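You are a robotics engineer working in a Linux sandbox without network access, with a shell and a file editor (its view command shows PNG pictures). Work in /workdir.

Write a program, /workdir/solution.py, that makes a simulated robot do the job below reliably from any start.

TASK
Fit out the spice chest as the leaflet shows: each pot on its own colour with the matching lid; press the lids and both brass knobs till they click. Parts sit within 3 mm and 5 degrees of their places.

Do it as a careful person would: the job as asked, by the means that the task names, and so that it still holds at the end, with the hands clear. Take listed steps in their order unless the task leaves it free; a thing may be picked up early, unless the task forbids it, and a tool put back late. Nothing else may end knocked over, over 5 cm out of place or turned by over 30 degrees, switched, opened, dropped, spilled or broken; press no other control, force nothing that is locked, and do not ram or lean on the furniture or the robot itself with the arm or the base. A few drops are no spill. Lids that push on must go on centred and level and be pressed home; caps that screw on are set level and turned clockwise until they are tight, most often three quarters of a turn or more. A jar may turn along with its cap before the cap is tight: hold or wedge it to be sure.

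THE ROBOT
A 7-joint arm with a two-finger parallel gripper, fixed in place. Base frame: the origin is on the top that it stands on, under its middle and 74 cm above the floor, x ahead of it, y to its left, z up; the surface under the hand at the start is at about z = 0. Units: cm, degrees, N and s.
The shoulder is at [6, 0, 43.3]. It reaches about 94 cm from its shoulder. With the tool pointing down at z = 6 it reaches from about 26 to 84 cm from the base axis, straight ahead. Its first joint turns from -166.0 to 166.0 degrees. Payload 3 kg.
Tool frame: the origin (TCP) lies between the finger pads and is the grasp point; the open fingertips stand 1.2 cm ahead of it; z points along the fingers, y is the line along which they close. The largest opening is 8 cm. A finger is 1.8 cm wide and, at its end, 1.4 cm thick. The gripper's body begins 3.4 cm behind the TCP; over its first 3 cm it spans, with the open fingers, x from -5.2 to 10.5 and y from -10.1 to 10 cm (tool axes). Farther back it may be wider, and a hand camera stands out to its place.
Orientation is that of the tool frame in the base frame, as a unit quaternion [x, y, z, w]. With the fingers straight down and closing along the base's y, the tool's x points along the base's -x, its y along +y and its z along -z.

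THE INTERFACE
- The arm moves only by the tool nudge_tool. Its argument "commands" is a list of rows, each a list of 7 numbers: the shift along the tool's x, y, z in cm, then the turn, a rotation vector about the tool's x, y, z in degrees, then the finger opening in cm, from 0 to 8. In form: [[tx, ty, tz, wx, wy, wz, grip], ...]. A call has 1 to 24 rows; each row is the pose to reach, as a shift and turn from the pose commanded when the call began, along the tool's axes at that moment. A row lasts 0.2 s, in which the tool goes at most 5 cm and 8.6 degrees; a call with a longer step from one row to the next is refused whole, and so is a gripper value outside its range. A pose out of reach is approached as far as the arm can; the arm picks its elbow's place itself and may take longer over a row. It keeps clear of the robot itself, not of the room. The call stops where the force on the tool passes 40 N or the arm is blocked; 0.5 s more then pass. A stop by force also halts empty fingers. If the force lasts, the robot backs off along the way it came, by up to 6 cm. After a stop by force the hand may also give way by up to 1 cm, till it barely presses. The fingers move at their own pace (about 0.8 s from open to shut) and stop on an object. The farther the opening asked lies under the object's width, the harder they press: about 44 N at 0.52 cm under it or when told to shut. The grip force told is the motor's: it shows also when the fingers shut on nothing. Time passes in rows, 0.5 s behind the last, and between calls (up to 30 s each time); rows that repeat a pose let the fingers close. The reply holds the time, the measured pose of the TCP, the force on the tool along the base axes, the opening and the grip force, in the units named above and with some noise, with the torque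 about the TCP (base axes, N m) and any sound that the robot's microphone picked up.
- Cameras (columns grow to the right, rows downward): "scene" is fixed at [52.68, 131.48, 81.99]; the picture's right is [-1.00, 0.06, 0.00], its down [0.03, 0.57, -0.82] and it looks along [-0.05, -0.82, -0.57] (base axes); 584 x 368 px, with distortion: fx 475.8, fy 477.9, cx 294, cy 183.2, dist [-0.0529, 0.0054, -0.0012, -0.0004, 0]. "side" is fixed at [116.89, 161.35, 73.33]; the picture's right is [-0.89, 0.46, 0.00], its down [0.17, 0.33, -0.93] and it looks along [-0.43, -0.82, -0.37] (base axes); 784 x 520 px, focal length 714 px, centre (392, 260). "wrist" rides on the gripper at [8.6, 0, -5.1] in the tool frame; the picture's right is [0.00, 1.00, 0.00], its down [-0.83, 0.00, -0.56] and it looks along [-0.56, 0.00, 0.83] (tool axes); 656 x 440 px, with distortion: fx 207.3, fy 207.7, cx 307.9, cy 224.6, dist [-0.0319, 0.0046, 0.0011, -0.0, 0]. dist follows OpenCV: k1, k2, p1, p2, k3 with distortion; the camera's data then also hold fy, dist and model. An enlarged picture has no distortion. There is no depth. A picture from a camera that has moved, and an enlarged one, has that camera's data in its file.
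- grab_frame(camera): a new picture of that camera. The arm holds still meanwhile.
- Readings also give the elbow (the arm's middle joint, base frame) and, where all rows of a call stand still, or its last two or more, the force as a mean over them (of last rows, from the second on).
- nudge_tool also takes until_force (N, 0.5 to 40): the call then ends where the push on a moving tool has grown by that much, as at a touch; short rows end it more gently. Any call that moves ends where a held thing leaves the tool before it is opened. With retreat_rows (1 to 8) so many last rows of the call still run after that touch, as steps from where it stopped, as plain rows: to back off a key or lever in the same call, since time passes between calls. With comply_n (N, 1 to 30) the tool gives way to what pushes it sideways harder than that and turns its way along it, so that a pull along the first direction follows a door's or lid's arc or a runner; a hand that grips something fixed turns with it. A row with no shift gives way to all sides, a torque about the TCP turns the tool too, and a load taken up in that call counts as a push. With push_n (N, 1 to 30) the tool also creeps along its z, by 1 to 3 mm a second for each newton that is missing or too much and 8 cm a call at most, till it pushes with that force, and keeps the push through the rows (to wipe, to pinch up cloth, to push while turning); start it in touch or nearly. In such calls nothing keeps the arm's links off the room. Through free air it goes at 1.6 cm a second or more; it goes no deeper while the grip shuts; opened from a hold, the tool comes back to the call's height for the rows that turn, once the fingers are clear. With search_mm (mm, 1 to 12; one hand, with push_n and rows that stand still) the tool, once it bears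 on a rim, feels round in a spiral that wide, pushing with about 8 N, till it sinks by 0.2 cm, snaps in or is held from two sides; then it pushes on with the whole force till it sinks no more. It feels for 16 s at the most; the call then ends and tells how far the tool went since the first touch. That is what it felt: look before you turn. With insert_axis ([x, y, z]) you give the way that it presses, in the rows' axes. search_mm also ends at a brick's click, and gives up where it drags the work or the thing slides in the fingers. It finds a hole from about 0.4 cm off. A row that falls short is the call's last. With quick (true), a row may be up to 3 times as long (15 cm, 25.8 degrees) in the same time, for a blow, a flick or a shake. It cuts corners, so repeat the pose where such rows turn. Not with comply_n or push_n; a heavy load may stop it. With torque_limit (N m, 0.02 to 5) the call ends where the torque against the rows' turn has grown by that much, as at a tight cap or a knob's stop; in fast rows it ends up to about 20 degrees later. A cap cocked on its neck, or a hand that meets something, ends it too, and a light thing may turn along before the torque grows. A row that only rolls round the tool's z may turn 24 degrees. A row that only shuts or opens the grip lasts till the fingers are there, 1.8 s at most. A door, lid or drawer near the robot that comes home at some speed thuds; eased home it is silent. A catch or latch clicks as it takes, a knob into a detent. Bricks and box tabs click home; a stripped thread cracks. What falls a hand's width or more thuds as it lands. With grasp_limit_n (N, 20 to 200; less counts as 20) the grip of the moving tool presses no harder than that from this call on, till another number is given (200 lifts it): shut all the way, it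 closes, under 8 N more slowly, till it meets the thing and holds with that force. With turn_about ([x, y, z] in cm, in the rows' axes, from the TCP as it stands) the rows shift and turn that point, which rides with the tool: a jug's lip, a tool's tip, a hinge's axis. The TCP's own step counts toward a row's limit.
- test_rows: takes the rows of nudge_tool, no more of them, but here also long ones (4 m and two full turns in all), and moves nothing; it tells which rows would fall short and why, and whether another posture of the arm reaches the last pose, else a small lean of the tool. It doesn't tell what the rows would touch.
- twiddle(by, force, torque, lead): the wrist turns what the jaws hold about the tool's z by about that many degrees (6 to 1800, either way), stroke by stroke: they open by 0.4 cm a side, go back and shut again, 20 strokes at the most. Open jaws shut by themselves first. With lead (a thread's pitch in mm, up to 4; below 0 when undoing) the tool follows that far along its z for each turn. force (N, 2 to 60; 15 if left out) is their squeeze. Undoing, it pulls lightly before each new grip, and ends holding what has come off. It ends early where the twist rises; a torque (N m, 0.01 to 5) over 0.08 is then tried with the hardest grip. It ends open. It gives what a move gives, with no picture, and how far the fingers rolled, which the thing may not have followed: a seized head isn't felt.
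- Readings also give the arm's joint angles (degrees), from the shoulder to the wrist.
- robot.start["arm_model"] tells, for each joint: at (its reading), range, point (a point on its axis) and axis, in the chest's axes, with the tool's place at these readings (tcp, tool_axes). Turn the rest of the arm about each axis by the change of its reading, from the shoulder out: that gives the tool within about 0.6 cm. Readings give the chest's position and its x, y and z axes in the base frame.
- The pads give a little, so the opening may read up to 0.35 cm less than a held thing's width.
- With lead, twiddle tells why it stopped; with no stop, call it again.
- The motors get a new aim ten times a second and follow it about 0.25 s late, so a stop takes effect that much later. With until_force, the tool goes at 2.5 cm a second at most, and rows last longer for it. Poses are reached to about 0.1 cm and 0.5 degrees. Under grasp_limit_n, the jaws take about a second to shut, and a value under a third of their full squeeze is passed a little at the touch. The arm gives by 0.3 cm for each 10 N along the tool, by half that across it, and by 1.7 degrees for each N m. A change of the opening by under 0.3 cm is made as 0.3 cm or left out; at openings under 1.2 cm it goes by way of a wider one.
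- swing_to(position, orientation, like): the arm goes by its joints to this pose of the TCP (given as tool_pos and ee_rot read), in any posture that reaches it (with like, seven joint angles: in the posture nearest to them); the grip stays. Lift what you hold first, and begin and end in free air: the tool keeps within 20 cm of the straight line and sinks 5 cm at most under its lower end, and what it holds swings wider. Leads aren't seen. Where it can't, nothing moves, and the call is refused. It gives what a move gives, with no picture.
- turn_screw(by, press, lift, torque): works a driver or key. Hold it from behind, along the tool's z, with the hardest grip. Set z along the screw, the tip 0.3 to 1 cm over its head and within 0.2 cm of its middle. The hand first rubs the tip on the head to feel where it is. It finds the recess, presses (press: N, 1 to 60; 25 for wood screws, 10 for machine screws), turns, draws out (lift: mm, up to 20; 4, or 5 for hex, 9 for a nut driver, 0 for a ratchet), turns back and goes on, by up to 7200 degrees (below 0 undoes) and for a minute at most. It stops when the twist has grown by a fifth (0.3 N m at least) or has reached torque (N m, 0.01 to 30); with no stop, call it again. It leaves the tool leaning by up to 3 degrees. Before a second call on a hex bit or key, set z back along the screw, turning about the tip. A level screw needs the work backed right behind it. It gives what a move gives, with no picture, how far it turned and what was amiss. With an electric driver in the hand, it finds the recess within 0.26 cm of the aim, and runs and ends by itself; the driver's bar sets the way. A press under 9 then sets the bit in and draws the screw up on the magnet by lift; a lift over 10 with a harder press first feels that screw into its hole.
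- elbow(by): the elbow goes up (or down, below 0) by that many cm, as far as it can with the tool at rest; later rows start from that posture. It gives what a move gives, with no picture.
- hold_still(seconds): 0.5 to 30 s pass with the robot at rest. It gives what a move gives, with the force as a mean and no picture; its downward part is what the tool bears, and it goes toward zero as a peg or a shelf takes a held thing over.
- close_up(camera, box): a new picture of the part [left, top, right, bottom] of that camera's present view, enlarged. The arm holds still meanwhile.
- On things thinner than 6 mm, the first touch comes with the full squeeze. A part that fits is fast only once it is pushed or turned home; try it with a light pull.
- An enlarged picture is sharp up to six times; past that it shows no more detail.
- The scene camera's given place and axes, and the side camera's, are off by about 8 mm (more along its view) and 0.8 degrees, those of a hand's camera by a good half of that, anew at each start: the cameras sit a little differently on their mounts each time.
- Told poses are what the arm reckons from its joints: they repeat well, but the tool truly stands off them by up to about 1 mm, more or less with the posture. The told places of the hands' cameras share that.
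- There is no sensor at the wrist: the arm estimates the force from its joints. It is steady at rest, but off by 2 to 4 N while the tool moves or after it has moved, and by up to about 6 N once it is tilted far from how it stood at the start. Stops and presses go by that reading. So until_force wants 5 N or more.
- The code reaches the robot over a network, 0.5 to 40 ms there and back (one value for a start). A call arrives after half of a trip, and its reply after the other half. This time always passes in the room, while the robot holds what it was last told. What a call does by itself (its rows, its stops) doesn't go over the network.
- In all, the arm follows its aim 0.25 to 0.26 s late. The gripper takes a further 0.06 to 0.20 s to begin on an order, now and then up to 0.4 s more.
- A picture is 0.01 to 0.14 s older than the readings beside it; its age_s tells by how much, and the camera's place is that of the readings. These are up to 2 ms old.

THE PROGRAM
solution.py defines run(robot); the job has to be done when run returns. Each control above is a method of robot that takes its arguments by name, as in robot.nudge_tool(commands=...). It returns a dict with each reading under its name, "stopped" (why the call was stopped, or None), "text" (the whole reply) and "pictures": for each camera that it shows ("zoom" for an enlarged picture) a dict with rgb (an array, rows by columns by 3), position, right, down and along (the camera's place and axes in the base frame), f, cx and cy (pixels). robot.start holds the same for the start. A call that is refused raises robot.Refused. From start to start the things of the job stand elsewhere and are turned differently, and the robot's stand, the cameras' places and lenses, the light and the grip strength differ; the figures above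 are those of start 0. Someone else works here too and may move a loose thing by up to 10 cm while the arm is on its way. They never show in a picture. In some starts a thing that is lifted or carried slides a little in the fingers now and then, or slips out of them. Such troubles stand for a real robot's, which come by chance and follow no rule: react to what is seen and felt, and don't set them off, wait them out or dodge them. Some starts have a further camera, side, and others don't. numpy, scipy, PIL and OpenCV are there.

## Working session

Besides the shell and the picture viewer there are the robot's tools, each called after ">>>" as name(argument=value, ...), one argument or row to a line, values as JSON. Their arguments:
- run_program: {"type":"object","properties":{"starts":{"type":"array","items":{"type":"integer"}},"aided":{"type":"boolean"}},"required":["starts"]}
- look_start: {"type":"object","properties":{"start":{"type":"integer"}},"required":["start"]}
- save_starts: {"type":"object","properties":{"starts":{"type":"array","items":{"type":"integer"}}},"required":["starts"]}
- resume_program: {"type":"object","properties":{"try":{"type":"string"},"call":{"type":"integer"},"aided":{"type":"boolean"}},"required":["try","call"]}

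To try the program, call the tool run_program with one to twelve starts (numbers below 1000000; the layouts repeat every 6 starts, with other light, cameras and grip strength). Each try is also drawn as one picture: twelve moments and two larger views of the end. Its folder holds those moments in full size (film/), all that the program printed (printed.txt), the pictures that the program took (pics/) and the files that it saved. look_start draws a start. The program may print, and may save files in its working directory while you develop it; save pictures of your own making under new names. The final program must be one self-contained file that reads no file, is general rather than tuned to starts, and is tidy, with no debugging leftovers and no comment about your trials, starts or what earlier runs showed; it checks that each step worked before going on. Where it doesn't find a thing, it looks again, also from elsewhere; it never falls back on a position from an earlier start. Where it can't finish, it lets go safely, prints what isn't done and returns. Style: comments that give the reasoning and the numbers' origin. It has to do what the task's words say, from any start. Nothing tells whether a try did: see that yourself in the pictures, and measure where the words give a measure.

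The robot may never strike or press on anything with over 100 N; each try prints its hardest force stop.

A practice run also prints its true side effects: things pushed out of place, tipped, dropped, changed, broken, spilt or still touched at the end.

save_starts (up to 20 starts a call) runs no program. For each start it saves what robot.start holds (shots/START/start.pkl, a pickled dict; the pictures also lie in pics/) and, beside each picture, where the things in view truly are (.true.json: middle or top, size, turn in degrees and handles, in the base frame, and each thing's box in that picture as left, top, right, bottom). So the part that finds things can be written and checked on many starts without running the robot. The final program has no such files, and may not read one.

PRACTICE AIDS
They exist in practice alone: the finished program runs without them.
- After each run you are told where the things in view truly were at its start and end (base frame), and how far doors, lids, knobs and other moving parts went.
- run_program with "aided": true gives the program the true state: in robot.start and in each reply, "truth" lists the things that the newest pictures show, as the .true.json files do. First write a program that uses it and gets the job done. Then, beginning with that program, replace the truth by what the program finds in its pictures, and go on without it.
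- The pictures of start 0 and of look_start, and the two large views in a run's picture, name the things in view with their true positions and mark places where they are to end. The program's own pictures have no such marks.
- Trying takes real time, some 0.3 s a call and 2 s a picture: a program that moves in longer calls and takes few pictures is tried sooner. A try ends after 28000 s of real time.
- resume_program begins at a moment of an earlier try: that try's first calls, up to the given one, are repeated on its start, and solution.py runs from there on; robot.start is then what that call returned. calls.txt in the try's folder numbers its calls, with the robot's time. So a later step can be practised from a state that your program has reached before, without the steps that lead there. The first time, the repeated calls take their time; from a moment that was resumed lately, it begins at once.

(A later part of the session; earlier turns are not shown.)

```bash
cd /workdir && cat src/d_scene.py
```

```text
# ------------------------------------------------------------------------------------- scene

# The leaflet's order of the colours, with each one's red, green and blue against a mid grey.
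COLOURS = {"brown": (0.85, 0.5, 0.35), "yellow": (1.6, 1.15, 0.2), "red": (1.4, 0.3, 0.25),
           "black": (0.35, 0.35, 0.35), "green": (0.4, 0.85, 0.35), "white": (1.7, 1.6, 1.5)}

FACES = {POT: ring(1.5, 3.0), LID: ring(1.6, 0.9)}      # where a pot's or lid's colour is read

# Where the survey looks from: bearing from the work, distance from the shoulder's axis, lean.
# Far out it keeps to the work's own bearing, since walls may stand to either side.
OUTLOOKS = [(0, 48, 22), (8, 73, 12), (-35, 38, 30), (-70, 38, 30), (25, 38, 30), (-4, 74, 8),
            (0, 36, 40), (20, 70, 15), (-45, 45, 15), (65, 38, 30)]
OUTLOOK_HEIGHT = 31                           # over the leaflet's top, which is at 27


def tint(rgb, grey=1.0):
    """Brightness and two measures of hue against a grey; a sheen shortens these, but keeps their direction."""
    red, green, blue = np.log(np.divide(rgb, grey) + 0.1)
    hue = np.array([red - green, (red + green) / 2 - blue])
    return np.r_[np.max([red, green, blue]), hue / (norm(hue) + 0.25)]


def name_colours(tints, colours):
    """The best way to give each tint another of the colours."""
    costs = [[norm(seen - tint(COLOURS[colour])) ** 2 for colour in colours] for seen in tints]
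    return [colours[column] for column in linear_sum_assignment(costs)[1]]


def read_tint(view, pose, face, grey, lightness=1.0):
    """The tint of a face against the grey round it, which takes out the light's strength and cast."""
    face, grey = (np.median(view.colours(apply(pose, edges[:, :3])), axis=0) for edges in (face, grey))
    return tint(face, (grey + 1) / lightness)


def sight_base(view, middle, span):
    """The pose that the base seems to have to a camera that may sit 2 cm off along its view."""
    found = best(fit(view, BASE, guess, FREE, 0.8)
                 for foot in (-1.8, -0.9, 0, 0.9, 1.8) for guess in guesses(view, BASE, middle, span, foot, 2))
    if found.score:
        found = fit(view, BASE, found.pose, FREE, 0.3)
    return found.pose if found.score > PLAIN and found.shown > 0.6 else None


class Scene:
    """Where the things are, and the ways of finding that out."""

    def __init__(self, arm):
        self.arm, self.camera = arm, Camera(arm)
        self.stand, self.leaflet = Thing(STAND, np.eye(4)), Thing(LEAFLET, name="leaflet")
        self.base, self.cover = Thing(BASE, name="base"), Thing(COVER, name="cover")
        self.dividers = [Thing(LONG, name="long divider"), Thing(SHORT, name="first short divider"),
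                         Thing(SHORT, name="second short divider")]
        self.pots = {colour: Thing(POT, name=f"{colour} pot") for colour in COLOURS}
        self.lids = {colour: Thing(LID, name=f"{colour} lid") for colour in COLOURS}
        self.knobs = [Thing(KNOB, name="first knob"), Thing(KNOB, name="second knob")]
        self.pins = [Thing(PIN, name="pin"), Thing(PIN, name="pin")]
        # Large things come first, so that their details aren't taken for small ones.
        self.parts = [self.cover, *self.dividers, *self.lids.values(), *self.pots.values(), *self.knobs]
        self.things = [self.stand, self.base, *self.pins, self.leaflet, *self.parts]
        self.fitted = self.base.riders = [*self.pins]
        self.bearing, self.spots, self.racks = 0.0, {}, []
        self.wall = self.table = None
        self.woods = []                       # the dividers' hues
        self.tints = {}                       # of the pots and lids that are found but not yet told apart

    def known(self, *but):
        return [thing for thing in self.things if thing.pose is not None and thing not in but]

    def missing(self):
        return [thing for thing in self.things if thing.pose is None]

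    def before(self, thing):
        """The things that may hide some of this one from the camera."""
        points, eye = thing.skin[::3], self.camera.eye
        return [other for other in self.known(thing) if other.shape.hides(other.pose, points, eye, 1.2).any()]

    def lose(self, thing):
        thing.lost_at, thing.pose = thing.middle, None
        self.tints.pop(thing, None)
        if thing in self.fitted:
            self.fitted.remove(thing)

    def lift(self, thing):
        """Notes that a thing leaves its place."""
        thing.fallen = False
        if thing in self.fitted:
            self.fitted.remove(thing)
        if not self.racks:                     # the rack is where the dividers stand till the first part is taken
            self.racks = [Thing(RACK, raised(divider.pose, -divider.pose[2, 3])) for divider in self.dividers]
            self.things += self.racks

    def inland(self, points):
        """How far points lie within the outline of all that stood on the table, where there surely is table."""
        return np.array([cv2.pointPolygonTest(self.table, point[:2].tolist(), True) for point in points])

    def free_spots(self, thing):
        """A few roomy spots of bare table, the best first."""
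        points = self.base.middle * (1, 1, 0) + around(50, 2)
        points = points[self.inland(points) > 0]
        room = np.min([self.inland(points) + 12] + [other.distance(points) for other in self.known(thing)], axis=0)
        # A leaning hand takes up some 16 cm, and the arm is most at ease 45 cm from its shoulder.
        merit = np.minimum(room, 16) - ((norm(points - self.arm.shoulder, axis=1) - 45) / 8) ** 2
        spots = []
        for index in np.argsort(-merit):
            if merit[index] > merit.max() - 7 and all(apart(spot, frame(points[index])) > 7 for spot in spots):
                spots.append(frame(points[index]))
        return spots[:5]

    # Looking about

    def overlook(self, bearing, distance, lean):
        """Rises straight up, swings to an outlook and takes a picture there."""
        arm, bearing = self.arm, np.clip(bearing, -110, 110)       # the stand's post is at 138
        if arm.pose[2, 3] < OUTLOOK_HEIGHT - 1:
            arm.move(raised(arm.aim, OUTLOOK_HEIGHT - arm.aim[2, 3]))
        pose = hand_pose(arm.shoulder + distance * toward(bearing) + OUTLOOK_HEIGHT * UP, bearing, lean)
        for _ in range(10):
            if self.wall and self.wall.distance(apply(pose, arm.hand.shape.skin)).min() < 0:
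                pose = frame(-3 * toward(bearing)) @ pose
        arm.swing(pose)
        return self.camera.look()

    def outlook_at(self, point, turn=0):
        """The outlook nearest to a point, or that many degrees round the shoulder from it."""
        away = (point - self.arm.shoulder)[:2]
        distance = np.clip(norm(away), 38, 73)
        return heading(away) + turn, distance, np.interp(distance, (38, 73), (30, 12))

    def outlooks(self):
        return [(self.bearing + turn, distance, lean) for turn, distance, lean in OUTLOOKS]

    def find_base(self):
        """A first sighting of the base; the search starts where the room's camera is aimed."""
        room = self.arm.robot.start["pictures"]["scene"]
        aim = room["position"] - room["along"] * room["position"][2] / room["along"][2]
        self.bearing = heading(aim - self.arm.shoulder)
        for outlook in self.outlooks():
            view = self.overlook(*outlook)
            pose = sight_base(view, view.eye, 28)
            if pose is not None:
                return view, pose
        raise Trouble("the base isn't to be seen")

    def calibrate(self):
        """Looks at the base from several sides. That shows how the camera sits, and the spots' colours."""
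        def add(view):
            pose = sight_base(view, self.base.middle, 3)
            if pose is not None:
                sightings.append((view, nearest(BASE, pose, self.base.pose)))
                self.base.pose = self.camera.calibrate(sightings)

        sightings = [self.find_base()]
        self.base.pose = self.camera.calibrate(sightings)
        middle = self.base.pose[:3, 3]
        self.bearing = heading(middle - self.arm.shoulder)
        for turn in (-18, 18):
            add(self.overlook(*self.outlook_at(middle, turn)))
        for turn, lean, height in ((0, 0, 16), (-80, 20, 19), (0, 34, 17), (80, 20, 19), (160, 10, 18)):
            self.arm.swing(hand_pose(middle + height * UP, self.bearing + turn, lean))
            add(self.camera.look(self.base.skin))
        if len(sightings) < 7:
            raise Trouble("the base isn't where it was")
        tints = [np.median([read_tint(view, pose, ring(1.3, FLOOR, *spot), ring(2.3, FLOOR, *spot), 1.2)
                            for view, pose in sightings], axis=0) for spot in SPOTS]
        self.spots = dict(zip(name_colours(tints, list(COLOURS)), SPOTS))
        for pin, side in zip(self.pins, SIDES):
            pin.pose = self.base.pose @ upright(side * PIN_X, 0, WALL_TOP + TAB)

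    # Finding things

    def has_room(self, thing, pose, gap):
        """Whether a thing at that pose would keep this far from all others."""
        points = apply(pose, [*thing.shape.skin, *(solid.pose[:3, 3] for solid in thing.shape.solids)])
        return all(other.distance(points).min() > gap for other in self.known(thing, *thing.riders)
                   if apart(pose, other.pose) < thing.shape.radius + other.shape.radius + 6)

    def enter(self, thing, pose, view):
        thing.pose, thing.lead = pose, 0.02
        if thing.shape in FACES:
            self.tints[thing] = read_tint(view, pose, FACES[thing.shape], ring(4.5, 0))
        if thing.shape in DIVIDERS and not thing.fallen:
            self.woods.append(np.median(hues(view.colours(apply(pose, line((-6, 0, 2.4), (6, 0, 2.4))[:, :3]))), axis=0))
        if thing is self.leaflet:
            self.wall = Thing(WALL, pose)
            self.things.append(self.wall)

    def search(self, view, shape):
        """Finds missing things of one shape that stand in a picture; each is proved in an enlarged one."""
        foot = RACK_FLOOR if shape in DIVIDERS else 0
        reach, least_shown = (1.5, 0.4) if shape is LEAFLET else (0.5, 0.7)
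        fits = [fit(view, shape, guess, STANDING, reach, self.known())
                for guess in guesses(view, shape, view.eye, 34, foot, 20, self.known())]
        for pose, score, shown in sorted(fits, key=lambda found: -found.score):
            wanted = [thing for thing in self.missing() if thing.shape is shape]
            if wanted and score > 0.3 and shown > least_shown and self.has_room(wanted[0], pose, -0.15):
                points = apply(pose, shape.skin)
                close = self.look_for(shape, points) if wanted[0].fallen else self.camera.look(points)
                found = fit(close, shape, pose, others=self.known())
                if found.score > PLAIN:
                    self.enter(wanted[0], found.pose, close)

    def see_fallen(self, view, thing):
        """Fits a thing that may lie any way up. Most parts look much alike when turned over, so earlier looks count too."""
        shape, others = thing.shape, self.before(thing)
        same = fit_tumbled(view, shape, thing.pose, others)
        turned = fit_tumbled(view, shape, shape.turned_over(same.pose), others)
        same = best([same, fit_tumbled(view, shape, shape.turned_over(turned.pose), others)])
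        lead = notch_lead(view, shape, same.pose, others) if shape in DIVIDERS else same.score - turned.score
        lead += 0.7 * thing.lead + 0.01
        thing.lead, free = abs(lead), same if lead > 0 else turned
        free = free._replace(pose=shape.spun_level(free.pose))
        in_rack = any(rack.distance([thing.middle * (1, 1, 0)])[0] < 0.5 for rack in self.racks)
        resting = fit_resting(view, shape, free.pose, RACK_FLOOR * in_rack, others)
        log('   same v%d %.2f turned %.2f lead %.2f' % (view.n, same.score, turned.score, lead), 'free', Q(shape, free.pose), 'rest', Q(shape, resting.pose), '%.2f' % resting.score)
        lowest = shape.lowest(free.pose)
        borne = lowest > -1 and (lowest < 0.4 or not self.has_room(thing, free.pose, 1.2))
        alike = resting.score + 0.05 > free.score or is_near(free.pose, resting.pose)
        return resting if not borne or alike and self.has_room(thing, resting.pose, -0.4) else free

    def look_for(self, shape, points):
        """An enlarged picture in which the known things lend a lost one no edges."""
        view = self.camera.look(points)
        if shape in DIVIDERS:
            view.keep_to(np.median(self.woods, axis=0))
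        view.ignore([thing for thing in self.known() if thing in self.dividers or shape not in DIVIDERS])
        return view

    def prove_fallen(self, shape, pose):
        """Fits a fallen shape anew in a picture of its own."""
        thing = Thing(shape, pose)
        found = discounted(self.see_fallen(self.look_for(shape, thing.skin), thing))
        log('FALLEN', Q(shape, found.pose), 's%.2f v%.2f' % found[1:])
        return found if self.has_room(thing, found.pose, -1.5) else best([])

    def search_fallen(self, shape, middle):
        """The best fit of a shape that lies any way up within 9 cm of a point, on the table or on other things."""
        spots = np.array([middle + shift + floor * UP for shift in around(6, 5.7) for floor in (0, 2.5, 5, 7.5)])
        gaps = [spots[:, 2]] + [thing.distance(spots) for thing in self.known(self.stand, self.leaflet)]
        view = self.look_for(shape, middle + ring(6 + 0.7 * shape.radius, 3)[:, :3])
        found = best(discounted(fit(view, shape, pose, TUMBLED, 0.6, self.before(Thing(shape, pose))))
                     for pose in fallen_guesses(view, shape, spots[np.min(gaps, axis=0) < 2.4], 3.3))
        return self.prove_fallen(shape, found.pose) if found.score > 0.35 else found

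    def recover(self, thing):
        """Looks for a thing round where it was lost, then everywhere. A find has to hold from a second outlook."""
        thing.fallen, middle = True, thing.lost_at * (1, 1, 0)
        for outlook in [self.outlook_at(middle, turn) for turn in (0, -20, 20)] + self.outlooks():
            view, found = self.overlook(*outlook), best([])
            self.review(view)
            for place in middle + around(30 if thing.shape.period else 120, 15):       # only round things roll far
                if found.score < SURE and norm((place - view.eye)[:2]) < 28 and view.shows(place[None])[0]:
                    found = best([found, self.search_fallen(thing.shape, place)])
            if found.score > FAINT:
                self.overlook(*max((self.outlook_at(found.pose[:3, 3], turn) for turn in (-8, 8)),
                                   key=lambda other: abs(other[0] - outlook[0])))
                found = self.prove_fallen(thing.shape, found.pose)
            if found.score > PLAIN:
                self.enter(thing, found.pose, self.camera.look(apply(found.pose, thing.shape.skin)))
                return

    def tell_apart(self, kind):
        """Pots and lids are entered as they come; comparing them all tells best which is which."""
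        colours = [colour for colour, thing in kind.items() if thing.pose is None or thing in self.tints]
        found = [(self.tints.pop(thing), thing.pose, thing.fallen) for thing in kind.values() if thing in self.tints]
        for colour in colours:
            kind[colour].pose = None
        for colour, (_, pose, fallen) in zip(name_colours([row[0] for row in found], colours) if found else (), found):
            kind[colour].pose, kind[colour].fallen = pose, fallen

    def survey(self):
        """Looks for all that is missing, from one outlook after another."""
        for thing in self.missing():
            if thing.fallen:
                self.recover(thing)
        for outlook in 2 * self.outlooks():
            if self.missing():
                view = self.overlook(*outlook)
                self.review(view)
                for shape in dict.fromkeys(thing.shape for thing in self.missing()):
                    self.search(view, shape)
        for thing in self.missing():
            if thing.lost_at is not None and not thing.fallen:     # it may have been knocked over
                self.recover(thing)
        self.tell_apart(self.pots)
        self.tell_apart(self.lids)
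        if self.missing():
            raise Missing(f"the {self.missing()[0].name} isn't to be seen")
        if self.table is None:
            points = np.vstack([(0, 0, 0)] + [thing.skin for thing in self.known(self.stand, self.wall)])
            self.table = cv2.convexHull(points[:, :2].astype(np.float32))

    # Keeping track

    def locate(self, thing, give=None):
        """Corrects a thing's pose from a new picture. False if that ought to show it there, but doesn't."""
        view = self.camera.look(thing.skin)
        if thing.fallen and not give:
            found = self.see_fallen(view, thing)
        else:
            found = best_fit(view, thing.shape, thing.pose, give or STANDING, 0.8, self.before(thing))
        if is_there(thing.shape, found):
            thing.shift_to(found.pose)
        return is_there(thing.shape, found) or found.shown <= HIDDEN

    def review(self, view):
        """Strikes out the loose parts that a picture ought to show but doesn't."""
        for thing in self.known(*self.fitted):
            if thing in self.parts and apart(thing.pose, view.camera) < 30:
                found = fit(view, thing.shape, thing.pose, others=self.before(thing))
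                if found.shown > 0.8 and not is_there(thing.shape, found) and not self.locate(thing):
                    self.lose(thing)

    def confirm(self, thing):
        """Makes sure that a thing stands level in the chest, and notes exactly where."""
        if not self.locate(thing):
            thing.fallen = True
            self.lose(thing)
            raise Trouble(f"the {thing.name} doesn't sit in its place")

    def inspect(self):
        """Looks from above where the chest stands now, and whether its pots and lids still sit in it."""
        top = self.cover if self.cover in self.fitted else self.base
        view = self.overlook(*self.outlook_at(top.middle))
        found = best(fit(view, top.shape, guess, reach=0.8)
                     for guess in [top.pose, *guesses(view, top.shape, top.middle, 14, top.pose[2, 3], 3)])
        self.base.shift_to(nearest(top.shape, found.pose, top.pose) @ inverse(top.pose) @ self.base.pose)
        if not self.locate(top):
            raise Trouble("the chest isn't where it was")
        closed = [pot for lid in self.lids.values() for pot in lid.riders]
        for thing in [thing for thing in self.fitted if thing.shape in FACES and thing not in closed and top is self.base]:
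            self.confirm(thing)
```

```bash
cd /workdir && cat src/e_job.py
```

```text
# ---------------------------------------------------------------------------------- handling

class Handling(NamedTuple):
    """How a kind of part is taken and put in."""
    opening: float      # of the fingers round it
    tips: float         # the fingertips' height over the part's foot
    ledges: tuple       # the heights over its seat at which it can catch on something
    tight: float        # the height over its seat below which it has to be pushed
    slack: float        # how exactly it has to be lined up
    leans: tuple        # the hand's leans that may be used


LEANS = (0, -3, -10, 10, -20, 20, -28, 28, 35, 42, 48, 54)
HANDLING = {
    LONG: Handling(2.0, 1.8, (2.2,), 0.45, 0.04, (0,)),
    SHORT: Handling(2.0, 1.8, (3.2, 2.2, 1.6), 0.45, 0.04, (0,)),
    POT: Handling(6.0, 3.6, (3.2,), 0.45, 0.07, LEANS),
    LID: Handling(3.0, 1.05, (0.6,), 0.45, 0.05, LEANS),
    COVER: Handling(3.8, 5.7, (4.3, 1.8), 0.45, 0.08, (0, 10, -10)),
    KNOB: Handling(3.2, 0.75, (PIN_HEIGHT,), 0.9, 0.05, LEANS),
}


class Pinch(NamedTuple):
    """A place at which a part can be taken when it has fallen, or the usual grasp can't be had."""
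    z: float            # of the pads' middle on the part
    width: float
    x: float = 0.0
    roll: float = 0.0   # of the pads' line about the part's x
    risk: float = 0.0   # a cost for a hold in which it may turn or slip


# A pot at the very end of the arm's reach is taken short of its middle.
PINCHES = {POT: [Pinch(z, 4.8) for z in (0.5, 1.8, 3.2, 4.5)] + [Pinch(2.5, 5.0, roll=90, risk=6)]
           + [Pinch(4.5, 4.8, x * side, risk=60 * x) for x in (1.0, 1.5, 2.0) for side in SIDES],
           LID: [Pinch(0.75, 4.9), Pinch(1.9, 1.6)], KNOB: [Pinch(1.2, 1.8), Pinch(0.87, 1.75, roll=90)],
           COVER: [Pinch(6.6, 2.2)],
           LONG: [Pinch(z, 0.5, x) for x in spaced(-9, 9, 1.5) for z in (0.1, 0.9, 2.3, 3.1)]
           + [Pinch(1.6, 3.2, x, 90 + askew, abs(askew) / 4) for x in spaced(-9, 9, 1.5) for askew in spaced(-26, 26, 13)]}
PINCHES[SHORT] = [pinch for pinch in PINCHES[LONG] if abs(pinch.x) < SHORT.radius]
# How a part may be let go on its way back to upright: pitch, roll and a cost for what is then left to do.
# From the small angles it tips upright by itself. A divider that lies flat has to be stood on end first.
RESTS = {POT: [(0, 0, 0), (15, 0, 3), (25, 0, 8), (90, 0, 40), (115, 0, 45), (180, 0, 90)],
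         LID: [(0, 0, 0), (20, 0, 1), (40, 0, 2), (55, 0, 4), (66, 0, 10), (146, 0, 80), (180, 0, 120)],
         LONG: [(0, 0, 0), (90, 0, 40), (-90, 0, 40), (0, 90, 80), (0, -90, 80)], COVER: [(0, 0, 0)]}
RESTS[SHORT], RESTS[KNOB] = RESTS[LONG], RESTS[POT]

NUDGES = [(0, 0), (2, 0), (-2, 0), (0, 2), (0, -2), (3, 3), (-3, -3), (3, -3), (-3, 3), (6, 0), (-6, 0)]
AWKWARD = 8.0           # a saving in cost that is worth setting a thing down and taking it anew
TOUCH = 9.0             # the force reading is off by up to 6 N
STAND_OFF = 7.0         # from this far back the hand camera has the grasp point in mid picture
BACK = frame((0, 0, -STAND_OFF))


class Plan(NamedTuple):
    """A way of carrying a thing."""
    cost: float = np.inf
    grasp: np.ndarray = None        # the tool's pose on the thing
    hold: np.ndarray = None         # the thing's pose in the tool once the fingers have closed
    opening: float = 0.0
    watched: bool = True            # whether the camera can tell how it sits in the fingers
    seat: np.ndarray = None


def cheapest(plans):
    return min(plans, key=lambda plan: plan.cost, default=Plan())


def turns(shape, step=15):
    """The turns after which a shape looks the same."""
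    return [upright(0, 0, 0, turn) for turn in range(0, 360, shape.period or step)]


def off_table(tool, opening):
    """The tool's pose, raised as far as needed to keep the fingertips just off the table."""
    tips = apply(tool, [(0.9 * x, (opening / 2 + 1.4) * y, 1.2) for x in SIDES for y in SIDES])
    return raised(tool, max(0, 0.16 - tips[:, 2].min()))


def is_handy(tool):
    """Whether the hand leans by 72 degrees at most, and by 45 at most where it rolls or dips the camera's side."""
    return tool[2, 2] < -0.3 and tool[2, 0] > -0.71 and abs(tool[2, 1]) < 0.71


def fits_between(thing, tool, opening, width):
    """Whether the open hand is clear of a thing, and both pads bear on it once they have closed to its width."""
    pads = ([(x, side * (width / 2 - 0.3), z) for x in (-0.7, 0, 0.7) for z in spaced(-0.4, 1.1, 0.3)] for side in SIDES)
    return (all(thing.distance(apply(tool, pad)).min() < 0 for pad in pads)
            and thing.distance(apply(tool, hand_shape(round(opening, 1)).skin)).min() > 0.25)


class Planner:
    """Chooses how to take a thing and how to turn it, so that the hand has room at both ends of the way."""

    def __init__(self, scene):
        self.scene, self.arm = scene, scene.arm
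        self.failed = []                      # tool poses at which the hand couldn't get round a thing

    def crowding(self, thing, tool, opening):
        """How hemmed in the hand is by other things; infinite where it is too near one. The table is known best."""
        skin = hand_shape(round(opening, 1)).skin
        points, margins = apply(tool, skin), np.where(skin[:, 2] > -3.3, 0.15, 0.45)      # the fingers', the body's
        gaps = np.array([2 * points[:, 2]] + [other.distance(points) for other in self.scene.known(thing, *thing.riders)
                                              if apart(other.pose, tool) < other.shape.radius + 16])
        return ((margins / gaps).max(axis=1) ** 2).sum() if gaps.min() > 0.15 else np.inf

    def effort(self, thing, tool, opening):
        """The cost of working on a thing with the hand there, and of drawing back from it."""
        crowding = self.crowding(thing, tool, opening)
        if np.isinf(crowding) or np.isinf(self.crowding(thing, tool @ BACK, opening)):
            return np.inf
        failures = sum(norm((tool @ BACK - other @ BACK)[:, 3]) < 0.3 for other in self.failed)
        eye = (tool @ self.scene.camera.mount)[:3, 3]
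        blind = any(other.shape.hides(other.pose, [tool[:3, 3]], eye, 0) for other in self.scene.known(thing)
                    if apart(other.pose, tool) < other.shape.radius + 9)
        return 4 * crowding + 10 * (blind + failures) + max(self.arm.strain(tool), self.arm.strain(tool @ BACK))

    def aimed(self, thing, plan, seats):
        """The plan, ending at the best of these seats."""
        costs = [self.effort(thing, off_table(seat @ inverse(plan.hold), plan.opening), plan.opening) for seat in seats]
        return cheapest(plan._replace(cost=plan.cost + cost, seat=seat) for cost, seat in zip(costs, seats))

    def grasps(self, thing, lean, cost):
        """The ways of taking an upright thing with that lean."""
        how = HANDLING[thing.shape]
        sin, cos = np.sin(np.radians(lean)), np.cos(np.radians(lean))
        # The pads' middle (0.3 past the TCP) lies on the part's axis, their lowest corner at `tips`.
        tool, rolls = hand_pose((0.3 * sin, 0, how.tips + 1.2 * cos + 0.9 * abs(sin)), 0, lean), (0,)
        if thing.shape in DIVIDERS:
            # With its end just past the camera, a divider shows exactly where that end is. Next
            # to the leaflet the hand rolls away, and the divider leans over in its rack.
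            tool[0, 3] = self.scene.camera.mount[0, 3] + 0.5 - thing.shape.radius
            rolls = (0, -4, 4, -7, 7, -10, 10)
        for turn in turns(thing.shape):
            for roll in rolls:
                grasp = frame(turn=(roll, 0, 0)) @ turn @ tool
                effort = self.effort(thing, thing.pose @ grasp, how.opening)
                yield Plan(cost + abs(roll) / 4 + effort, grasp, inverse(turn @ tool), how.opening)

    def can_grasp(self, thing):
        plans = (plan for lean in HANDLING[thing.shape].leans for plan in self.grasps(thing, lean, 0))
        return tilt_of(thing.pose) < 4 and any(np.isfinite(plan.cost) for plan in plans)

    def carry(self, thing, seat):
        """The best plan that brings an upright thing to a seat."""
        plan, seats = Plan(), [seat @ turn for turn in turns(thing.shape)]
        for lean in HANDLING[thing.shape].leans:
            cost = max(lean / 12, -lean / 5)               # leaning back, the camera sees things too flatly
            taking = cheapest(self.grasps(thing, lean, cost) if cost + 0.5 < plan.cost else ())
            if taking.cost < plan.cost:
                plan = cheapest([plan, self.aimed(thing, taking, seats)])
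        return plan

    def stop_over(self, thing, seat):
        """A free spot on which to take a thing anew, if no grasp suits both its place and its seat."""
        direct = self.carry(thing, seat).cost
        for spot in self.scene.free_spots(thing) if direct > AWKWARD else ():
            legs = self.carry(thing, spot), self.carry(Thing(thing.shape, spot), seat)
            if max(leg.cost for leg in legs) + AWKWARD < direct and self.scene.has_room(thing, spot, 2):
                return spot
        return None

    def put_aside(self, thing):
        """The best plan that brings an upright thing to a free spot elsewhere."""
        return cheapest(self.carry(thing, spot) for spot in self.scene.free_spots(thing)
                        if apart(spot, thing.pose) > 8 and self.scene.has_room(thing, spot, 2))

    def pinches(self, thing):
        """The ways of taking a thing that lies any way up."""
        shape = thing.shape
        for (z, width, x, roll, risk), spin in product(PINCHES[shape], range(0, 180, shape.period or 15)):
            pads, opening = thing.pose @ upright(0, 0, 0, spin) @ frame((x, 0, z), (roll, 0, 0)), width + 1.3
            for side, angle in product((0, 180), range(0, 360, 6)) if not (spin and roll) else ():
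                tool = off_table(pads @ upright(0, 0, 0, side) @ frame(turn=(0, angle, 0)) @ frame(-0.3 * UP), opening)
                if is_handy(tool) and fits_between(thing, tool, opening, width):
                    # Held off its middle, a thing may turn in the fingers; a rolled hand is awkward.
                    cost = risk + np.hypot(x / 2, z - shape.height / 2) + 10 * abs(tool[2, 1])
                    yield Plan(cost, inverse(thing.pose) @ tool, inverse(tool) @ thing.pose, opening, False)

    def parkings(self, thing, rest):
        """Seats on the bare table for a thing that is tipped as at this pose."""
        shape = thing.shape
        rest = frame((*-shape.middle(rest)[:2], -shape.lowest(rest))) @ rest
        seats = [spot @ upright(0, 0, 0, yaw) @ rest for spot in self.scene.free_spots(thing) for yaw in range(0, 360, 30)]
        seats = [seat for seat in seats if self.scene.has_room(thing, seat, 2)]
        # Should it roll or topple, that is along its y axis, and there has to be table.
        seats = [seat for seat in seats if tilt_of(rest) > 80
                 and self.scene.inland(apply(seat, [(0, -10, 0), (0, 10, 0)])).min() > -3] or seats
        # What is left lying will be taken anew from the side of its top, so the hand needs room there.
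        return [seat for seat in seats if tilt_of(rest) > 80
                and self.effort(thing, hand_pose(shape.middle(seat) + 1.5 * UP, heading(seat[:, 2]), 52), 6) < AWKWARD] or seats

    def turn_up(self, thing):
        """The best plan that turns a fallen thing upright, or as far that way as the hand can lean."""
        @lru_cache(maxsize=None)
        def effort(index):
            return self.effort(thing, thing.pose @ takings[index].grasp, takings[index].opening)

        takings, plan = sorted(self.pinches(thing), key=lambda taking: taking.cost), Plan()
        for pitch, roll, left in RESTS[thing.shape]:
            rest = thing.shape.lying(pitch, roll)
            seats = self.parkings(thing, rest) if left < plan.cost else ()
            for index, taking in enumerate(takings):
                cost = left + taking.cost
                if cost + 1 < plan.cost and is_handy(rest @ taking.grasp) and cost + effort(index) + 1 < plan.cost:
                    plan = cheapest([plan, self.aimed(thing, taking._replace(cost=cost + effort(index)), seats)])
        return plan


class Hand:
    """Takes things, carries them and puts them down, watching what it holds."""

    def __init__(self, scene, planner):
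        self.scene, self.planner, self.arm = scene, planner, scene.arm
        self.load = self.plan = None
        self.hold = self.firm = None          # the load's pose in the tool: as last seen, and since it last slid

    def holds(self):
        return self.load is not None and self.arm.opening > 0.25      # half the thinnest part

    def travel(self, goal):
        """Swings the hand to a pose by the lowest way that passes well clear of everything."""
        arm, carried, clear = self.arm, [], 2
        if self.load:
            self.load.shift_to(arm.pose @ self.hold)
            carried, clear = [self.load, *self.load.riders], clear if self.plan.watched else 5
        things = self.scene.known(*carried)
        skin = np.vstack([arm.hand.shape.skin[::3], *(apply(inverse(arm.pose), thing.skin[::2]) for thing in carried)])

        def gaps(joints):
            points = apply(arm.forward(joints)[0], skin)
            lowest = points[:, 2].min()
            return np.array([lowest] + [thing.distance(points).min() if top + 1.5 * clear > lowest else 1.5 * clear
                                        for thing, top in zip(things, tops)])

        def over(pose, like, level):
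            """A posture above a pose; near the stand it lies farther out, where the arm is folded less tightly."""
            pose = raised(pose, max(0, level - pose[2, 3]))
            outward = toward(heading(pose[:3, 3] - arm.shoulder))
            postures = (arm.posture(frame(out * outward) @ pose, like) for out in range(0, 20, 3))
            return next((joints for joints in postures if joints is not None and joints[3] < 158), None)

        last, tops = arm.posture(goal), [thing.skin[:, 2].max() for thing in things]
        if last is None:
            raise Trouble("it is out of reach")
        # Where the way begins or ends close to something, it only must not come much closer.
        margins = np.minimum(clear, 0.7 * np.minimum(gaps(arm.joints), gaps(last)) - 0.1)
        for level in (0, *range(10, 40, 3)):
            ends = [(pose, like) for pose, like in ((arm.pose, arm.joints), (goal, last)) if pose[2, 3] < level]
            way = [arm.joints, *(over(*end, level) for end in ends), last]
            if all(joints is not None for joints in way) and all(
                    (gaps(joints) > margins).all() for leg in zip(way, way[1:]) for joints in np.linspace(*leg, 25)):
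                log('   way', level)
                if all(arm.swing(arm.forward(joints)[0], joints) for joints in way[1:-1]) and arm.swing(goal, last):
                    return
                raise Trouble("the arm was stopped on its way")
        raise Trouble("there is no clear way")

    def close_in(self, thing, goal):
        """Goes from the stand-off to the grasp. Comes back if it is stopped, or the thing isn't between the fingers."""
        arm, thought = self.arm, thing.pose
        if arm.can_reach(goal):
            arm.move(goal @ frame((0, 0, -3.5)), goal, pace=0.5, until_force=12)
            if is_near(arm.pose, goal) and self.scene.locate(thing, NEARLY_STANDING) and is_near(thought, thing.pose):
                return True
            arm.move(goal @ BACK)
        self.planner.failed.append(goal)
        return False

    def reach_for(self, thing, make_plan):
        """Brings the open fingers round a thing, and returns the plan by which it did."""
        scene, tilt = self.scene, tilt_of(thing.pose)
        for _ in range(4):
            plan = make_plan()
            if np.isinf(plan.cost):
                raise Cramped("there is no room for the hand")
            log('PLAN', thing.name, P(thing.pose), '%.1f' % plan.cost, P(plan.seat), P(plan.seat @ inverse(plan.hold)), P(thing.pose @ plan.grasp))
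            self.arm.set_grip(plan.opening)
            self.travel(thing.pose @ plan.grasp @ BACK)
            # Someone may have moved it, or its neighbours, since it was last seen.
            thought = thing.pose
            scene.review(scene.camera.look())
            if not scene.missing() and not scene.locate(thing):
                scene.lose(thing)
            if scene.missing() or abs(tilt_of(thing.pose) - tilt) > 8:
                raise Trouble("things aren't as they were last seen")
            if is_near(thought, thing.pose) and self.close_in(thing, off_table(thing.pose @ plan.grasp, plan.opening)):
                return plan
        raise Trouble("the fingers can't get round it")

    def take(self, thing, make_plan):
        arm = self.arm
        self.plan = self.reach_for(thing, make_plan)
        self.load, self.hold, self.firm = thing, self.plan.hold, self.plan.hold
        self.scene.lift(thing)
        arm.set_grip(0)
        if not self.holds():
            self.planner.failed.append(arm.aim)
        self.see_hold()
        if thing.shape in DIVIDERS:            # still standing, it shows what later looks are compared with
            self.firm = self.hold
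        # Low things may stand under the stand's plate, so they leave the way the hand came.
        arm.move(arm.aim @ BACK if thing.middle[2] < 1.4 else raised(arm.aim, STAND_OFF), pace=1.5)
        self.check_hold()

    def see_hold(self):
        """Looks how the load sits in the fingers, and tells whether it has slid."""
        thing, tool, camera = self.load, self.arm.pose, self.scene.camera
        if not self.holds():
            raise Trouble("it slipped out of the fingers")
        thing.shift_to(tool @ self.firm)
        if not self.plan.watched:
            return False
        if thing.shape in DIVIDERS:
            pose, slid = fit_held_divider(camera.look, thing.shape, thing.pose, camera.eye)
        else:
            pose, slid = fit_held(camera.look(thing.skin), thing.shape, thing.pose, self.scene.before(thing))
            self.firm = inverse(tool) @ pose if slid else self.firm
        thing.shift_to(pose)
        self.hold = inverse(tool) @ pose
        log('HOLD', offset(np.eye(4), self.hold @ inverse(self.plan.hold)), P(pose))
        return slid

    def check_hold(self):
        """Makes sure that the load can still be put in. How a divider has slid can't be told exactly."""
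        thing, plan = self.load, self.plan
        if self.see_hold() and (thing.shape in DIVIDERS
                                or np.isinf(self.planner.effort(thing, plan.seat @ inverse(self.hold), plan.opening))):
            raise Trouble("it has slid in the fingers")

    def bring_over(self, anchor):
        """Carries the load to above its seat, and looks where the base is, and the pot or pin if one takes it."""
        scene = self.scene
        over = raised(self.plan.seat, HANDLING[self.load.shape].ledges[0]) @ inverse(self.hold)
        self.travel(over @ BACK)
        self.check_hold()
        if not scene.locate(scene.base, NEARLY_LEVEL):
            raise Trouble("the base isn't where it was")
        if anchor in scene.pins:
            scene.locate(anchor)               # brass on brass may not show; then it goes by the base
        elif anchor:
            scene.confirm(anchor)
        self.arm.move(raised(over, self.arm.aim[2, 3] - over[2, 3]))

    def line_up(self, seat, height):
        """Brings the load, as it is seen in the fingers, upright to that height over its seat."""
        thing = self.load
        seat = nearest(thing.shape, seat, thing.pose)
        foot = thing.shape.skin[thing.shape.skin[:, 2] < 0.1]
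        for _ in range(4):
            self.arm.settle(raised(seat, height) @ inverse(self.hold))
            self.check_hold()
            miss = norm((apply(seat, foot) - apply(thing.pose, foot))[:, :2], axis=1).max()
            log('MISS %.3f' % miss, offset(thing.pose, seat))
            if miss < HANDLING[thing.shape].slack and tilt_of(thing.pose) < 1.5:
                break

    def height_over(self, seat):
        """How far the load's highest-standing part still is from its seat."""
        return (self.load.skin[:, 2] - self.load.shape.skin[:, 2]).max() - seat[2, 3]

    def feel_down(self, depth, last_stretch=0.7):
        """Goes down by that much, or till it touches."""
        arm, goal = self.arm, raised(self.arm.aim, -depth)
        # A stop takes 0.3 s and a touch grows by 10 N a millimetre, so the last stretch goes slowly.
        if depth < last_stretch + 0.2 or arm.move(raised(goal, last_stretch), pace=0.2, until_force=TOUCH):
            arm.move(goal, pace=0.07, until_force=TOUCH)

    def lower(self, seat, height):
        """Lowers the load to that height over the seat, and returns the height at which it stops."""
        self.feel_down(self.load.pose[2, 3] - seat[2, 3] - height)
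        self.see_hold()
        log('LEDGE', '%.1f %.2f' % (height, self.height_over(seat) - height))
        return self.height_over(seat)

    def sink(self, seat):
        """Lowers the load past each ledge. Where it catches, it is lifted and offered again a little aside."""
        how = HANDLING[self.load.shape]
        ahead, self.arm.clicked = how.ledges, False
        for x, y in NUDGES:
            self.line_up(seat @ upright(x * how.slack, y * how.slack), ahead[0] + 0.3)
            passed = all(self.lower(seat, ledge - 0.4) < ledge - 0.15 for ledge in ahead)
            if self.arm.clicked or passed and self.lower(seat, -0.2) < how.tight:
                return
            ahead = [ledge for ledge in how.ledges if ledge < self.height_over(seat) + 0.3] or how.ledges[-1:]
            self.arm.move(raised(self.arm.aim, ahead[0] + 0.7 - self.height_over(seat)), pace=0.5)
        raise Trouble("it won't go in")

    def push(self, *forces):
        """Pushes down, harder each time, till there is a click. A push fit takes up to 25 N."""
        for force in forces:
            if not self.arm.clicked:
                # The arm gives by 0.3 cm for each 10 N, and eases off by itself after a stop.
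                self.arm.move(raised(self.arm.aim, -0.5 - 0.03 * force), pace=0.07, until_force=force)

    def press_home(self, thing):
        """Pushes on a thing's top with the closed fingertips, since a weak grip slides down a tight part."""
        tools = [thing.pose @ turn @ hand_pose((thing.shape.height + 1.2) * UP, 0) for turn in turns(thing.shape)]
        efforts = [self.planner.effort(thing, tool, 0) for tool in tools]
        if np.isfinite(min(efforts)):
            stand_off = tools[np.argmin(efforts)] @ BACK
            self.arm.set_grip(0)
            self.travel(stand_off)
            self.feel_down(STAND_OFF, last_stretch=1.5)
            self.push(20, 28, 36)
            self.arm.move(stand_off)

    def let_go(self):
        arm = self.arm
        if self.holds():
            if arm.force[2] > TOUCH:           # else the hand would spring down as the fingers open
                arm.move(raised(arm.aim, arm.force[2] / 150), pace=0.05)
            arm.set_grip(self.plan.opening)
        self.load = None
        arm.move(arm.aim @ BACK)

    def set_down(self):
        """Sets the load on the table at the plan's seat, by touch, so it doesn't matter how it hangs."""
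        arm, thing, plan = self.arm, self.load, self.plan
        self.travel(raised(off_table(plan.seat @ inverse(plan.hold), plan.opening), STAND_OFF))
        height = STAND_OFF
        # The long divider stands on end only within 1.4 degrees of plumb, so that is trued up by eye.
        for height in (3, 1.5) if thing.shape in DIVIDERS and abs(plan.seat[2, 0]) > 0.9 else ():
            thing.shift_to(arm.pose @ self.hold)
            found = fit_tumbled(self.scene.camera.look(thing.skin), thing.shape, thing.pose, ())
            log('PLUMB', Q(thing.shape, found.pose), '%.2f' % found.score, offset(plan.seat, found.pose))
            if found.score > PLAIN and norm(offset(thing.pose, found.pose)[3:]) < 20:
                self.hold = inverse(arm.pose) @ found.pose
            arm.settle(raised(plan.seat, height) @ inverse(self.hold))
        self.feel_down(height + 0.4, last_stretch=2.5)
        if not self.holds():
            raise Trouble("it slipped out of the fingers")
        self.let_go()
        thing.shift_to(plan.seat)
        thing.fallen, thing.lead = True, 0.06
        if not self.scene.locate(thing):
            self.scene.lose(thing)

    def free(self):
        """After a trouble: rises, and sets down what it still holds."""
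        arm, thing = self.arm, self.load
        if thing:
            thing.shift_to(arm.pose @ self.hold)
            arm.move(raised(arm.aim, STAND_OFF * (arm.pose[2, 3] < 20)), pace=1.0)
            if self.holds():
                plan = self.planner.aimed(thing, self.plan._replace(cost=0), self.planner.parkings(thing, self.plan.seat))
                if np.isinf(plan.cost):
                    raise Trouble("there is nowhere to set it down")
                self.plan = plan
                self.set_down()
            else:
                self.load, thing.fallen = None, True
                self.scene.lose(thing)
```

```bash
cd /workdir && cat src/f_job.py; cat dev/wrap.py; cat dev/x22.py; cat ev fn.sh
```

```text
# --------------------------------------------------------------------------------------- job

class Job:
    """Works through the leaflet, always at the first step that isn't done."""

    def __init__(self, robot):
        self.troubles = (Trouble, robot.Refused)
        self.scene = Scene(Arm(robot))
        self.planner = Planner(self.scene)
        self.hand = Hand(self.scene, self.planner)
        scene = self.scene
        self.order = [*scene.dividers, *scene.pots.values(), *scene.lids.values(), scene.cover, *scene.knobs]
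        self.homes = {}                       # each part's pose on the base
        # What each lid and knob has yet to be pressed onto.
        self.unpressed = dict(zip([*scene.lids.values(), *scene.knobs], [*scene.pots.values(), *scene.pins]))
        self.silent = []                      # those that were pressed, but gave no click
        self.seatings = Counter()
        self.shaken = False                   # whether there was a trouble since the chest was last looked over

    def prepare(self):
        scene = self.scene
        scene.calibrate()
        homes = [upright(0, 0, FLOOR)] + [upright(side * PITCH / 2, 0, FLOOR, 90) for side in SIDES]
        homes += [upright(*scene.spots[colour], z) for z in (FLOOR, FLOOR + POT_HEIGHT - PLUG) for colour in COLOURS]
        homes += [upright(0, 0, WALL_TOP)] + [upright(side * PIN_X, 0, WALL_TOP + TAB) for side in SIDES]
        self.homes = dict(zip(self.order, homes))
        log('CAL', offset(np.eye(4), scene.camera.error), P(scene.base.pose))

    def seat(self, thing):
        """Where a part goes; a lid or knob follows its pot or pin."""
        seat = self.scene.base.pose @ self.homes[thing]
        if thing in self.unpressed:
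            seat[:2, 3] = self.unpressed[thing].pose[:2, 3]
        return seat

    def is_in(self, thing):
        return thing in self.scene.fitted and thing not in self.unpressed

    def is_off(self, thing, allowed):
        """Whether a pot, open or under its lid, stands off its spot. Slots and pins leave the other parts no such play."""
        return thing.shape in (POT, LID) and apart(thing.pose, self.seat(thing)) > allowed

    def next_part(self):
        """Of the 3 mm allowed, 0.8 are kept for the camera's error. A pot is centred anew three times at most."""
        return next((thing for thing in self.order
                     if not self.is_in(thing) or self.is_off(thing, 0.22) and self.seatings[thing] < 4), None)

    def put_in(self, thing):
        hand, scene, anchor = self.hand, self.scene, self.unpressed.get(thing)
        hand.take(thing, lambda: self.planner.carry(thing, self.seat(thing)))
        hand.bring_over(anchor)
        seat = self.seat(thing)
        hand.sink(seat)
        if anchor:
            hand.push(16, 28)
        hand.let_go()
        thing.shift_to(seat)
        if anchor and not hand.arm.clicked:
            log('NOTE tips')
            hand.press_home(thing)
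            self.silent += [] if hand.arm.clicked else [thing]
        scene.confirm(thing)
        scene.fitted.append(thing)
        self.seatings[thing] += 1
        self.unpressed.pop(thing, None)
        log('SEATED', thing.name, offset(self.seat(thing), thing.pose))
        if anchor in self.order:               # from now on a pot goes with its lid
            self.order.remove(anchor)
            thing.riders = [anchor]

    def advance(self, thing):
        """Brings a part one step nearer to its place."""
        hand, planner = self.hand, self.planner
        self.scene.survey()
        if not planner.can_grasp(thing):
            hand.take(thing, lambda: planner.turn_up(thing))
            hand.set_down()
        elif thing not in self.scene.fitted and (spot := planner.stop_over(thing, self.seat(thing))) is not None:
            hand.take(thing, lambda: planner.carry(thing, spot))
            hand.set_down()
        else:
            self.put_in(thing)
            if self.next_part() is self.scene.cover:       # a last look at what the cover will shut in
                self.scene.inspect()

    def make_room(self, thing):
        """Puts the nearest loose part that stands within a hand's breadth aside. Tells whether there was one."""
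        gaps = {other: other.distance(thing.skin).min() for other in self.order
                if other is not thing and other not in self.scene.fitted and tilt_of(other.pose) < 4}
        for other in sorted(gaps, key=gaps.get):
            if gaps[other] < 9 and np.isfinite(self.planner.put_aside(other).cost):
                self.hand.take(other, lambda: self.planner.put_aside(other))
                self.hand.set_down()
                return True
        return False

    def work(self):
        """Goes on till all is done, or one part has taken a dozen goes."""
        goes = Counter()
        while (thing := self.next_part()) and goes[thing] < 12:
            try:
                if self.shaken and self.homes:
                    self.hand.free()
                    self.scene.inspect()
                    self.shaken = False
                    continue
                if not self.homes:
                    self.prepare()
                try:
                    self.advance(thing)
                except Cramped:
                    log('CRAMPED', thing.name)
                    if not self.make_room(thing):
                        raise
            except self.troubles as trouble:
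                log('TROUBLE', thing.name, trouble, P(self.hand.arm.pose), self.hand.arm.opening)
                print(f"{thing.name}: {trouble}")
                self.shaken = True
            goes[thing] += 1

    def leave(self):
        """Lowers whatever is still held onto what is under it, and takes the hand away."""
        hand, arm = self.hand, self.hand.arm
        if hand.holds():
            hand.feel_down(arm.pose[2, 3], last_stretch=arm.pose[2, 3])
            hand.let_go()
        arm.move(raised(arm.aim, max(0, 22 - arm.pose[2, 3])))

    def report(self):
        undone = [thing.name for thing in self.order if not self.is_in(thing) or self.is_off(thing, 0.3)]
        undone += [f"{thing.name} (no click)" for thing in self.silent]
        print("Not done: " + ", ".join(undone) if undone else "The spice chest is fitted out.")


def run(robot):
    job = Job(robot)
    try:
        job.work()
    except Missing as missing:
        print(missing)
    job.leave()
    job.report()

# ======== dev wrapper
import pickle, time, traceback, os
np.set_printoptions(precision=2, suppress=True, linewidth=220)
def log(*a):
    if a[0] in('TROUBLE','CRAMPED'): _dump()
    with open('log.txt','a') as f: print(*a,file=f)
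def P(p):
    if p is None: return 'None'
    if p[2,2]<0: return '(%.2f %.2f %.2f y%.1f l%.1f)'%(*p[:3,3],wrap(yaw_of(p)),np.degrees(np.arcsin(np.clip(p[2,0],-1,1))))
    return '(%.2f %.2f %.2f y%.2f t%.1f)'%(*p[:3,3],wrap(yaw_of(p)),tilt_of(p))
def Q(s,p):
    if p is None: return 'None'
    a=p[:3,0] if s.period else p[:3,2]
    return '(%.1f %.1f %.1f h%.0f e%.0f t%.0f)'%(*s.middle(p),heading(a),np.degrees(np.arcsin(np.clip(a[2],-1,1))),tilt_of(p))
_ji=Job.__init__
def _jinit(self,r):
    global _J; _J=self; _ji(self,r)
Job.__init__=_jinit
def _dump():
    S=_J.scene; pickle.dump(dict(things=[(t.name,_nm(t.shape),t.pose,t.fallen,t in S.fitted) for t in S.things],table=S.table,woods=S.woods,error=S.camera.error,failed=_J.planner.failed,joints=S.arm.joints,pose=S.arm.pose,opening=S.arm.opening),open('state%d.pkl'%_R.n,'wb'))
def _nm(s): return next((k for k,v in globals().items() if v is s),'?')
_V=[]; _F=[]
_vi=View.__init__
def _vinit(self,picture,camera,hand):
    _vi(self,picture,camera,hand); self.n=len(_V)
    _V.append(dict({k:v for k,v in picture.items() if k!='rgb'},png=cv2.imencode('.png',picture['rgb'])[1],camera=camera,tool=hand.pose,opening=_R.op))
View.__init__=_vinit
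def _wrapfit(_fit):
  def fit(view,shape,pose,*a,**k):
    r=_fit(view,shape,pose,*a,**k)
    who=[f.name for f in traceback.extract_stack(limit=4)][:-1]; who=[w for w in who if w[0]!='<'][-1]
    if who=='best': who=[f.name for f in traceback.extract_stack(limit=6)[:-1] if f.name[0]!='<'][-2]
    if who=='best_fit' or who=='fit_held' and _fit.__name__=='fit' or who in('fit_tumbled','search_fallen','improved'): return r
    kk=dict(zip(('give','reach','others','pivot'),a),**k); kk['others']=[(_nm(o.shape),o.pose) for o in kk.get('others',())]
    _F.append((view.n,_nm(shape),pose,kk,tuple(r),who))
    if not(who in('fit_held','fit_held_divider','fit_resting') or who in('search','sight_base') and (view.dist.any() or who=='sight_base') or who=='review' and (r[1]>.45 or r[2]<.8)): log('   fit v%d'%view.n,who,_nm(shape),P(r[0]),'s%.2f v%.2f'%r[1:],'d',offset(pose,r[0]))
    return r
  return fit
fit=_wrapfit(fit); best_fit=_wrapfit(best_fit)
_ft=fit_tumbled
def fit_tumbled(view,shape,pose,others):
    r=_ft(view,shape,pose,others); _F.append((view.n,_nm(shape),pose,dict(others=[(_nm(o.shape),o.pose) for o in others]),tuple(r),'tumbled')); return r
class _Rob:
    def __init__(s,r): s.r=r; s.start=r.start; s.Refused=r.Refused; s.op=8; s.n=0
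    def __getattr__(s,name):
        def f(**k):
            s.n+=1
            try: r=getattr(s.r,name)(**k)
            except s.Refused as e: log('  #%d REFUSED'%s.n,name,e); raise
            if 'tool_pos' in r and name not in('grab_frame','close_up'):
                s.op=r['opening']; p=frame(r['tool_pos'],Rotation.from_quat(r['ee_rot']).as_rotvec(degrees=True))
                ex={a:b for a,b in r.items() if not a.startswith(('joints allow','mean ','stop')) and a not in('stopped','text','time_s','tool_pos','ee_rot','force','moment','opening','gripper_force','joint angles','elbow','chest position','chest axes','pictures','truth')}
                log('  #%d'%s.n,name[:5],len(k.get('commands',())),{a:b for a,b in k.items() if a not in('commands','position','orientation','like')} or '',P(p),'F',r['force'],'M',r['moment'],'op',r['opening'],r['gripper_force'],'t',r['time_s'],np.round(r['joint angles']).astype(int) if name=='swing_to' else '',(r['stopped'] or '').replace('stopped in ','').replace('the force on the tool changed by as much','touch')[:44],ex or '')
                with open('texts.txt','a') as g: print('#%d'%s.n,r['text'],file=g)
            elif name=='test_rows': log('  #%d test'%s.n,r['text'][:150])
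            return r
        return f
_run=run
def run(robot):
    global _R
    _R=_Rob(robot); t=time.time()
    try: _run(_R)
    except Exception: log(traceback.format_exc()); print(traceback.format_exc().splitlines()[-1])
    log('real %.0f cpu %.0f views %d'%(time.time()-t,time.process_time(),len(_V)))
    for i in range(0,len(_V),20): pickle.dump(_V[i:i+20],open('views%03d.pkl'%i,'wb'))
    pickle.dump(_F,open('fits.pkl','wb'))
_print=print; _seen=set()
def print(*a,**k):
    if k or a not in _seen: _print(*a,**k)
    if not k: _seen.add(a)
RATE={'divider':.8,'pot':.5,'lid':.4,'cover':.5,'knob':.6}
def _run(robot):
    job=Job(robot); S,H,A=job.scene,job.hand,job.scene.arm
    rng=np.random.default_rng(int(time.time()*1e6)%1000000)
    todo={t:max(0,rng.uniform(-.7,1)) for t in job.order if rng.random()<RATE[t.name.split()[-1]]}
    swing=A.swing; dropped={}
    def sw(pose,joints=None):
        th=H.load
        if th in todo and joints is not None:
            f=todo.pop(th); j=A.joints+f*(joints-A.joints)
            if f: swing(A.forward(j)[0],j)
            for _ in range(50):
                g=frame(A.aim[:3,3],rng.uniform(0,8 if th is S.cover else 25 if th.shape.period else 50)*toward(rng.uniform(0,360)))@frame(-A.aim[:3,3])@A.aim
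                if job.planner.crowding(th,g,5)<.3 and A.strain(g)<3 and S.has_room(th,g@H.hold,.5): A.move(g); break
            A.set_grip(H.plan.opening); log('DROP',th.name,'f%.2f'%f,P(A.pose@H.hold),'#%d'%robot.n); A.set_grip(0); dropped[th]=robot.n
            return False
        return swing(pose,joints)
    A.swing=sw
    for _ in range(6):
        try: job.work(); res='STUCK'
        except Missing as e: res='MISSING '+str(e)
        th=job.next_part()
        if th is None: break
        log('RESULT',th.name,res,P(th.pose),'#%d'%robot.n)
        job.leave(); H.load=None; job.shaken=False
        for t in {th,*S.missing()}:
            gone=[t]+[l for l,p in job.unpressed.items() if p is t]+(S.knobs if t is S.cover else [])
            job.order=[o for o in job.order if o not in gone]
            if t in S.parts: S.parts.remove(t)
            if t.pose is None:
                S.things.remove(t)
                for k in (S.pots,S.lids):
                    for c in [c for c in k if k[c] is t]: del k[c]
    log('SUMMARY',[(t.name,t in S.fitted) for t in dropped])
    job.leave()
def print(*a,**k):
    if k: _print(*a,**k)
#!/bin/bash
# ev RUNDIR pattern : compressed event list
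grep -n "^DROP\|^TROUBLE\|^RESULT\|^SEATED\|^Trace" runs/$1/log.txt | grep "$2" | sed -E 's/^([0-9]+):TROUBLE ([^(]*) \(.*/\1 T \2/; s/^([0-9]+):SEATED ([^[]*).*/\1 OK \2/; s/^([0-9]+):/\1 /; s/ divider//; s/there is //; s/things aren.t as they were last seen/changed/; s/it slipped out of the fingers/slipped/; s/the arm was stopped on its way/stopped/; s/([0-9]\.[0-9])[0-9]/\1/g' | uniq -c -f1 | sed -E 's/^ *1 //; s/^ *([0-9]+) ([0-9]+ T)/x\1 \2/'
f () 
{ 
    sed -n "$2p" runs/${RUN:-025}_start$1/log.txt | grep -v "inspect BASE\|locate BASE\|way [0-9]\|test every\|^   turned" | sed -E 's/ F \[.*\] op/ op/; s/ t [0-9.]+ / /; s/\{.until_force.: ([0-9]+)[.0]*\}/u\1/; s/([0-9]\.[0-9])[0-9]([ )])/\1\2/g; s/ +/ /g' | cut -c1-${3:-130}
}
```

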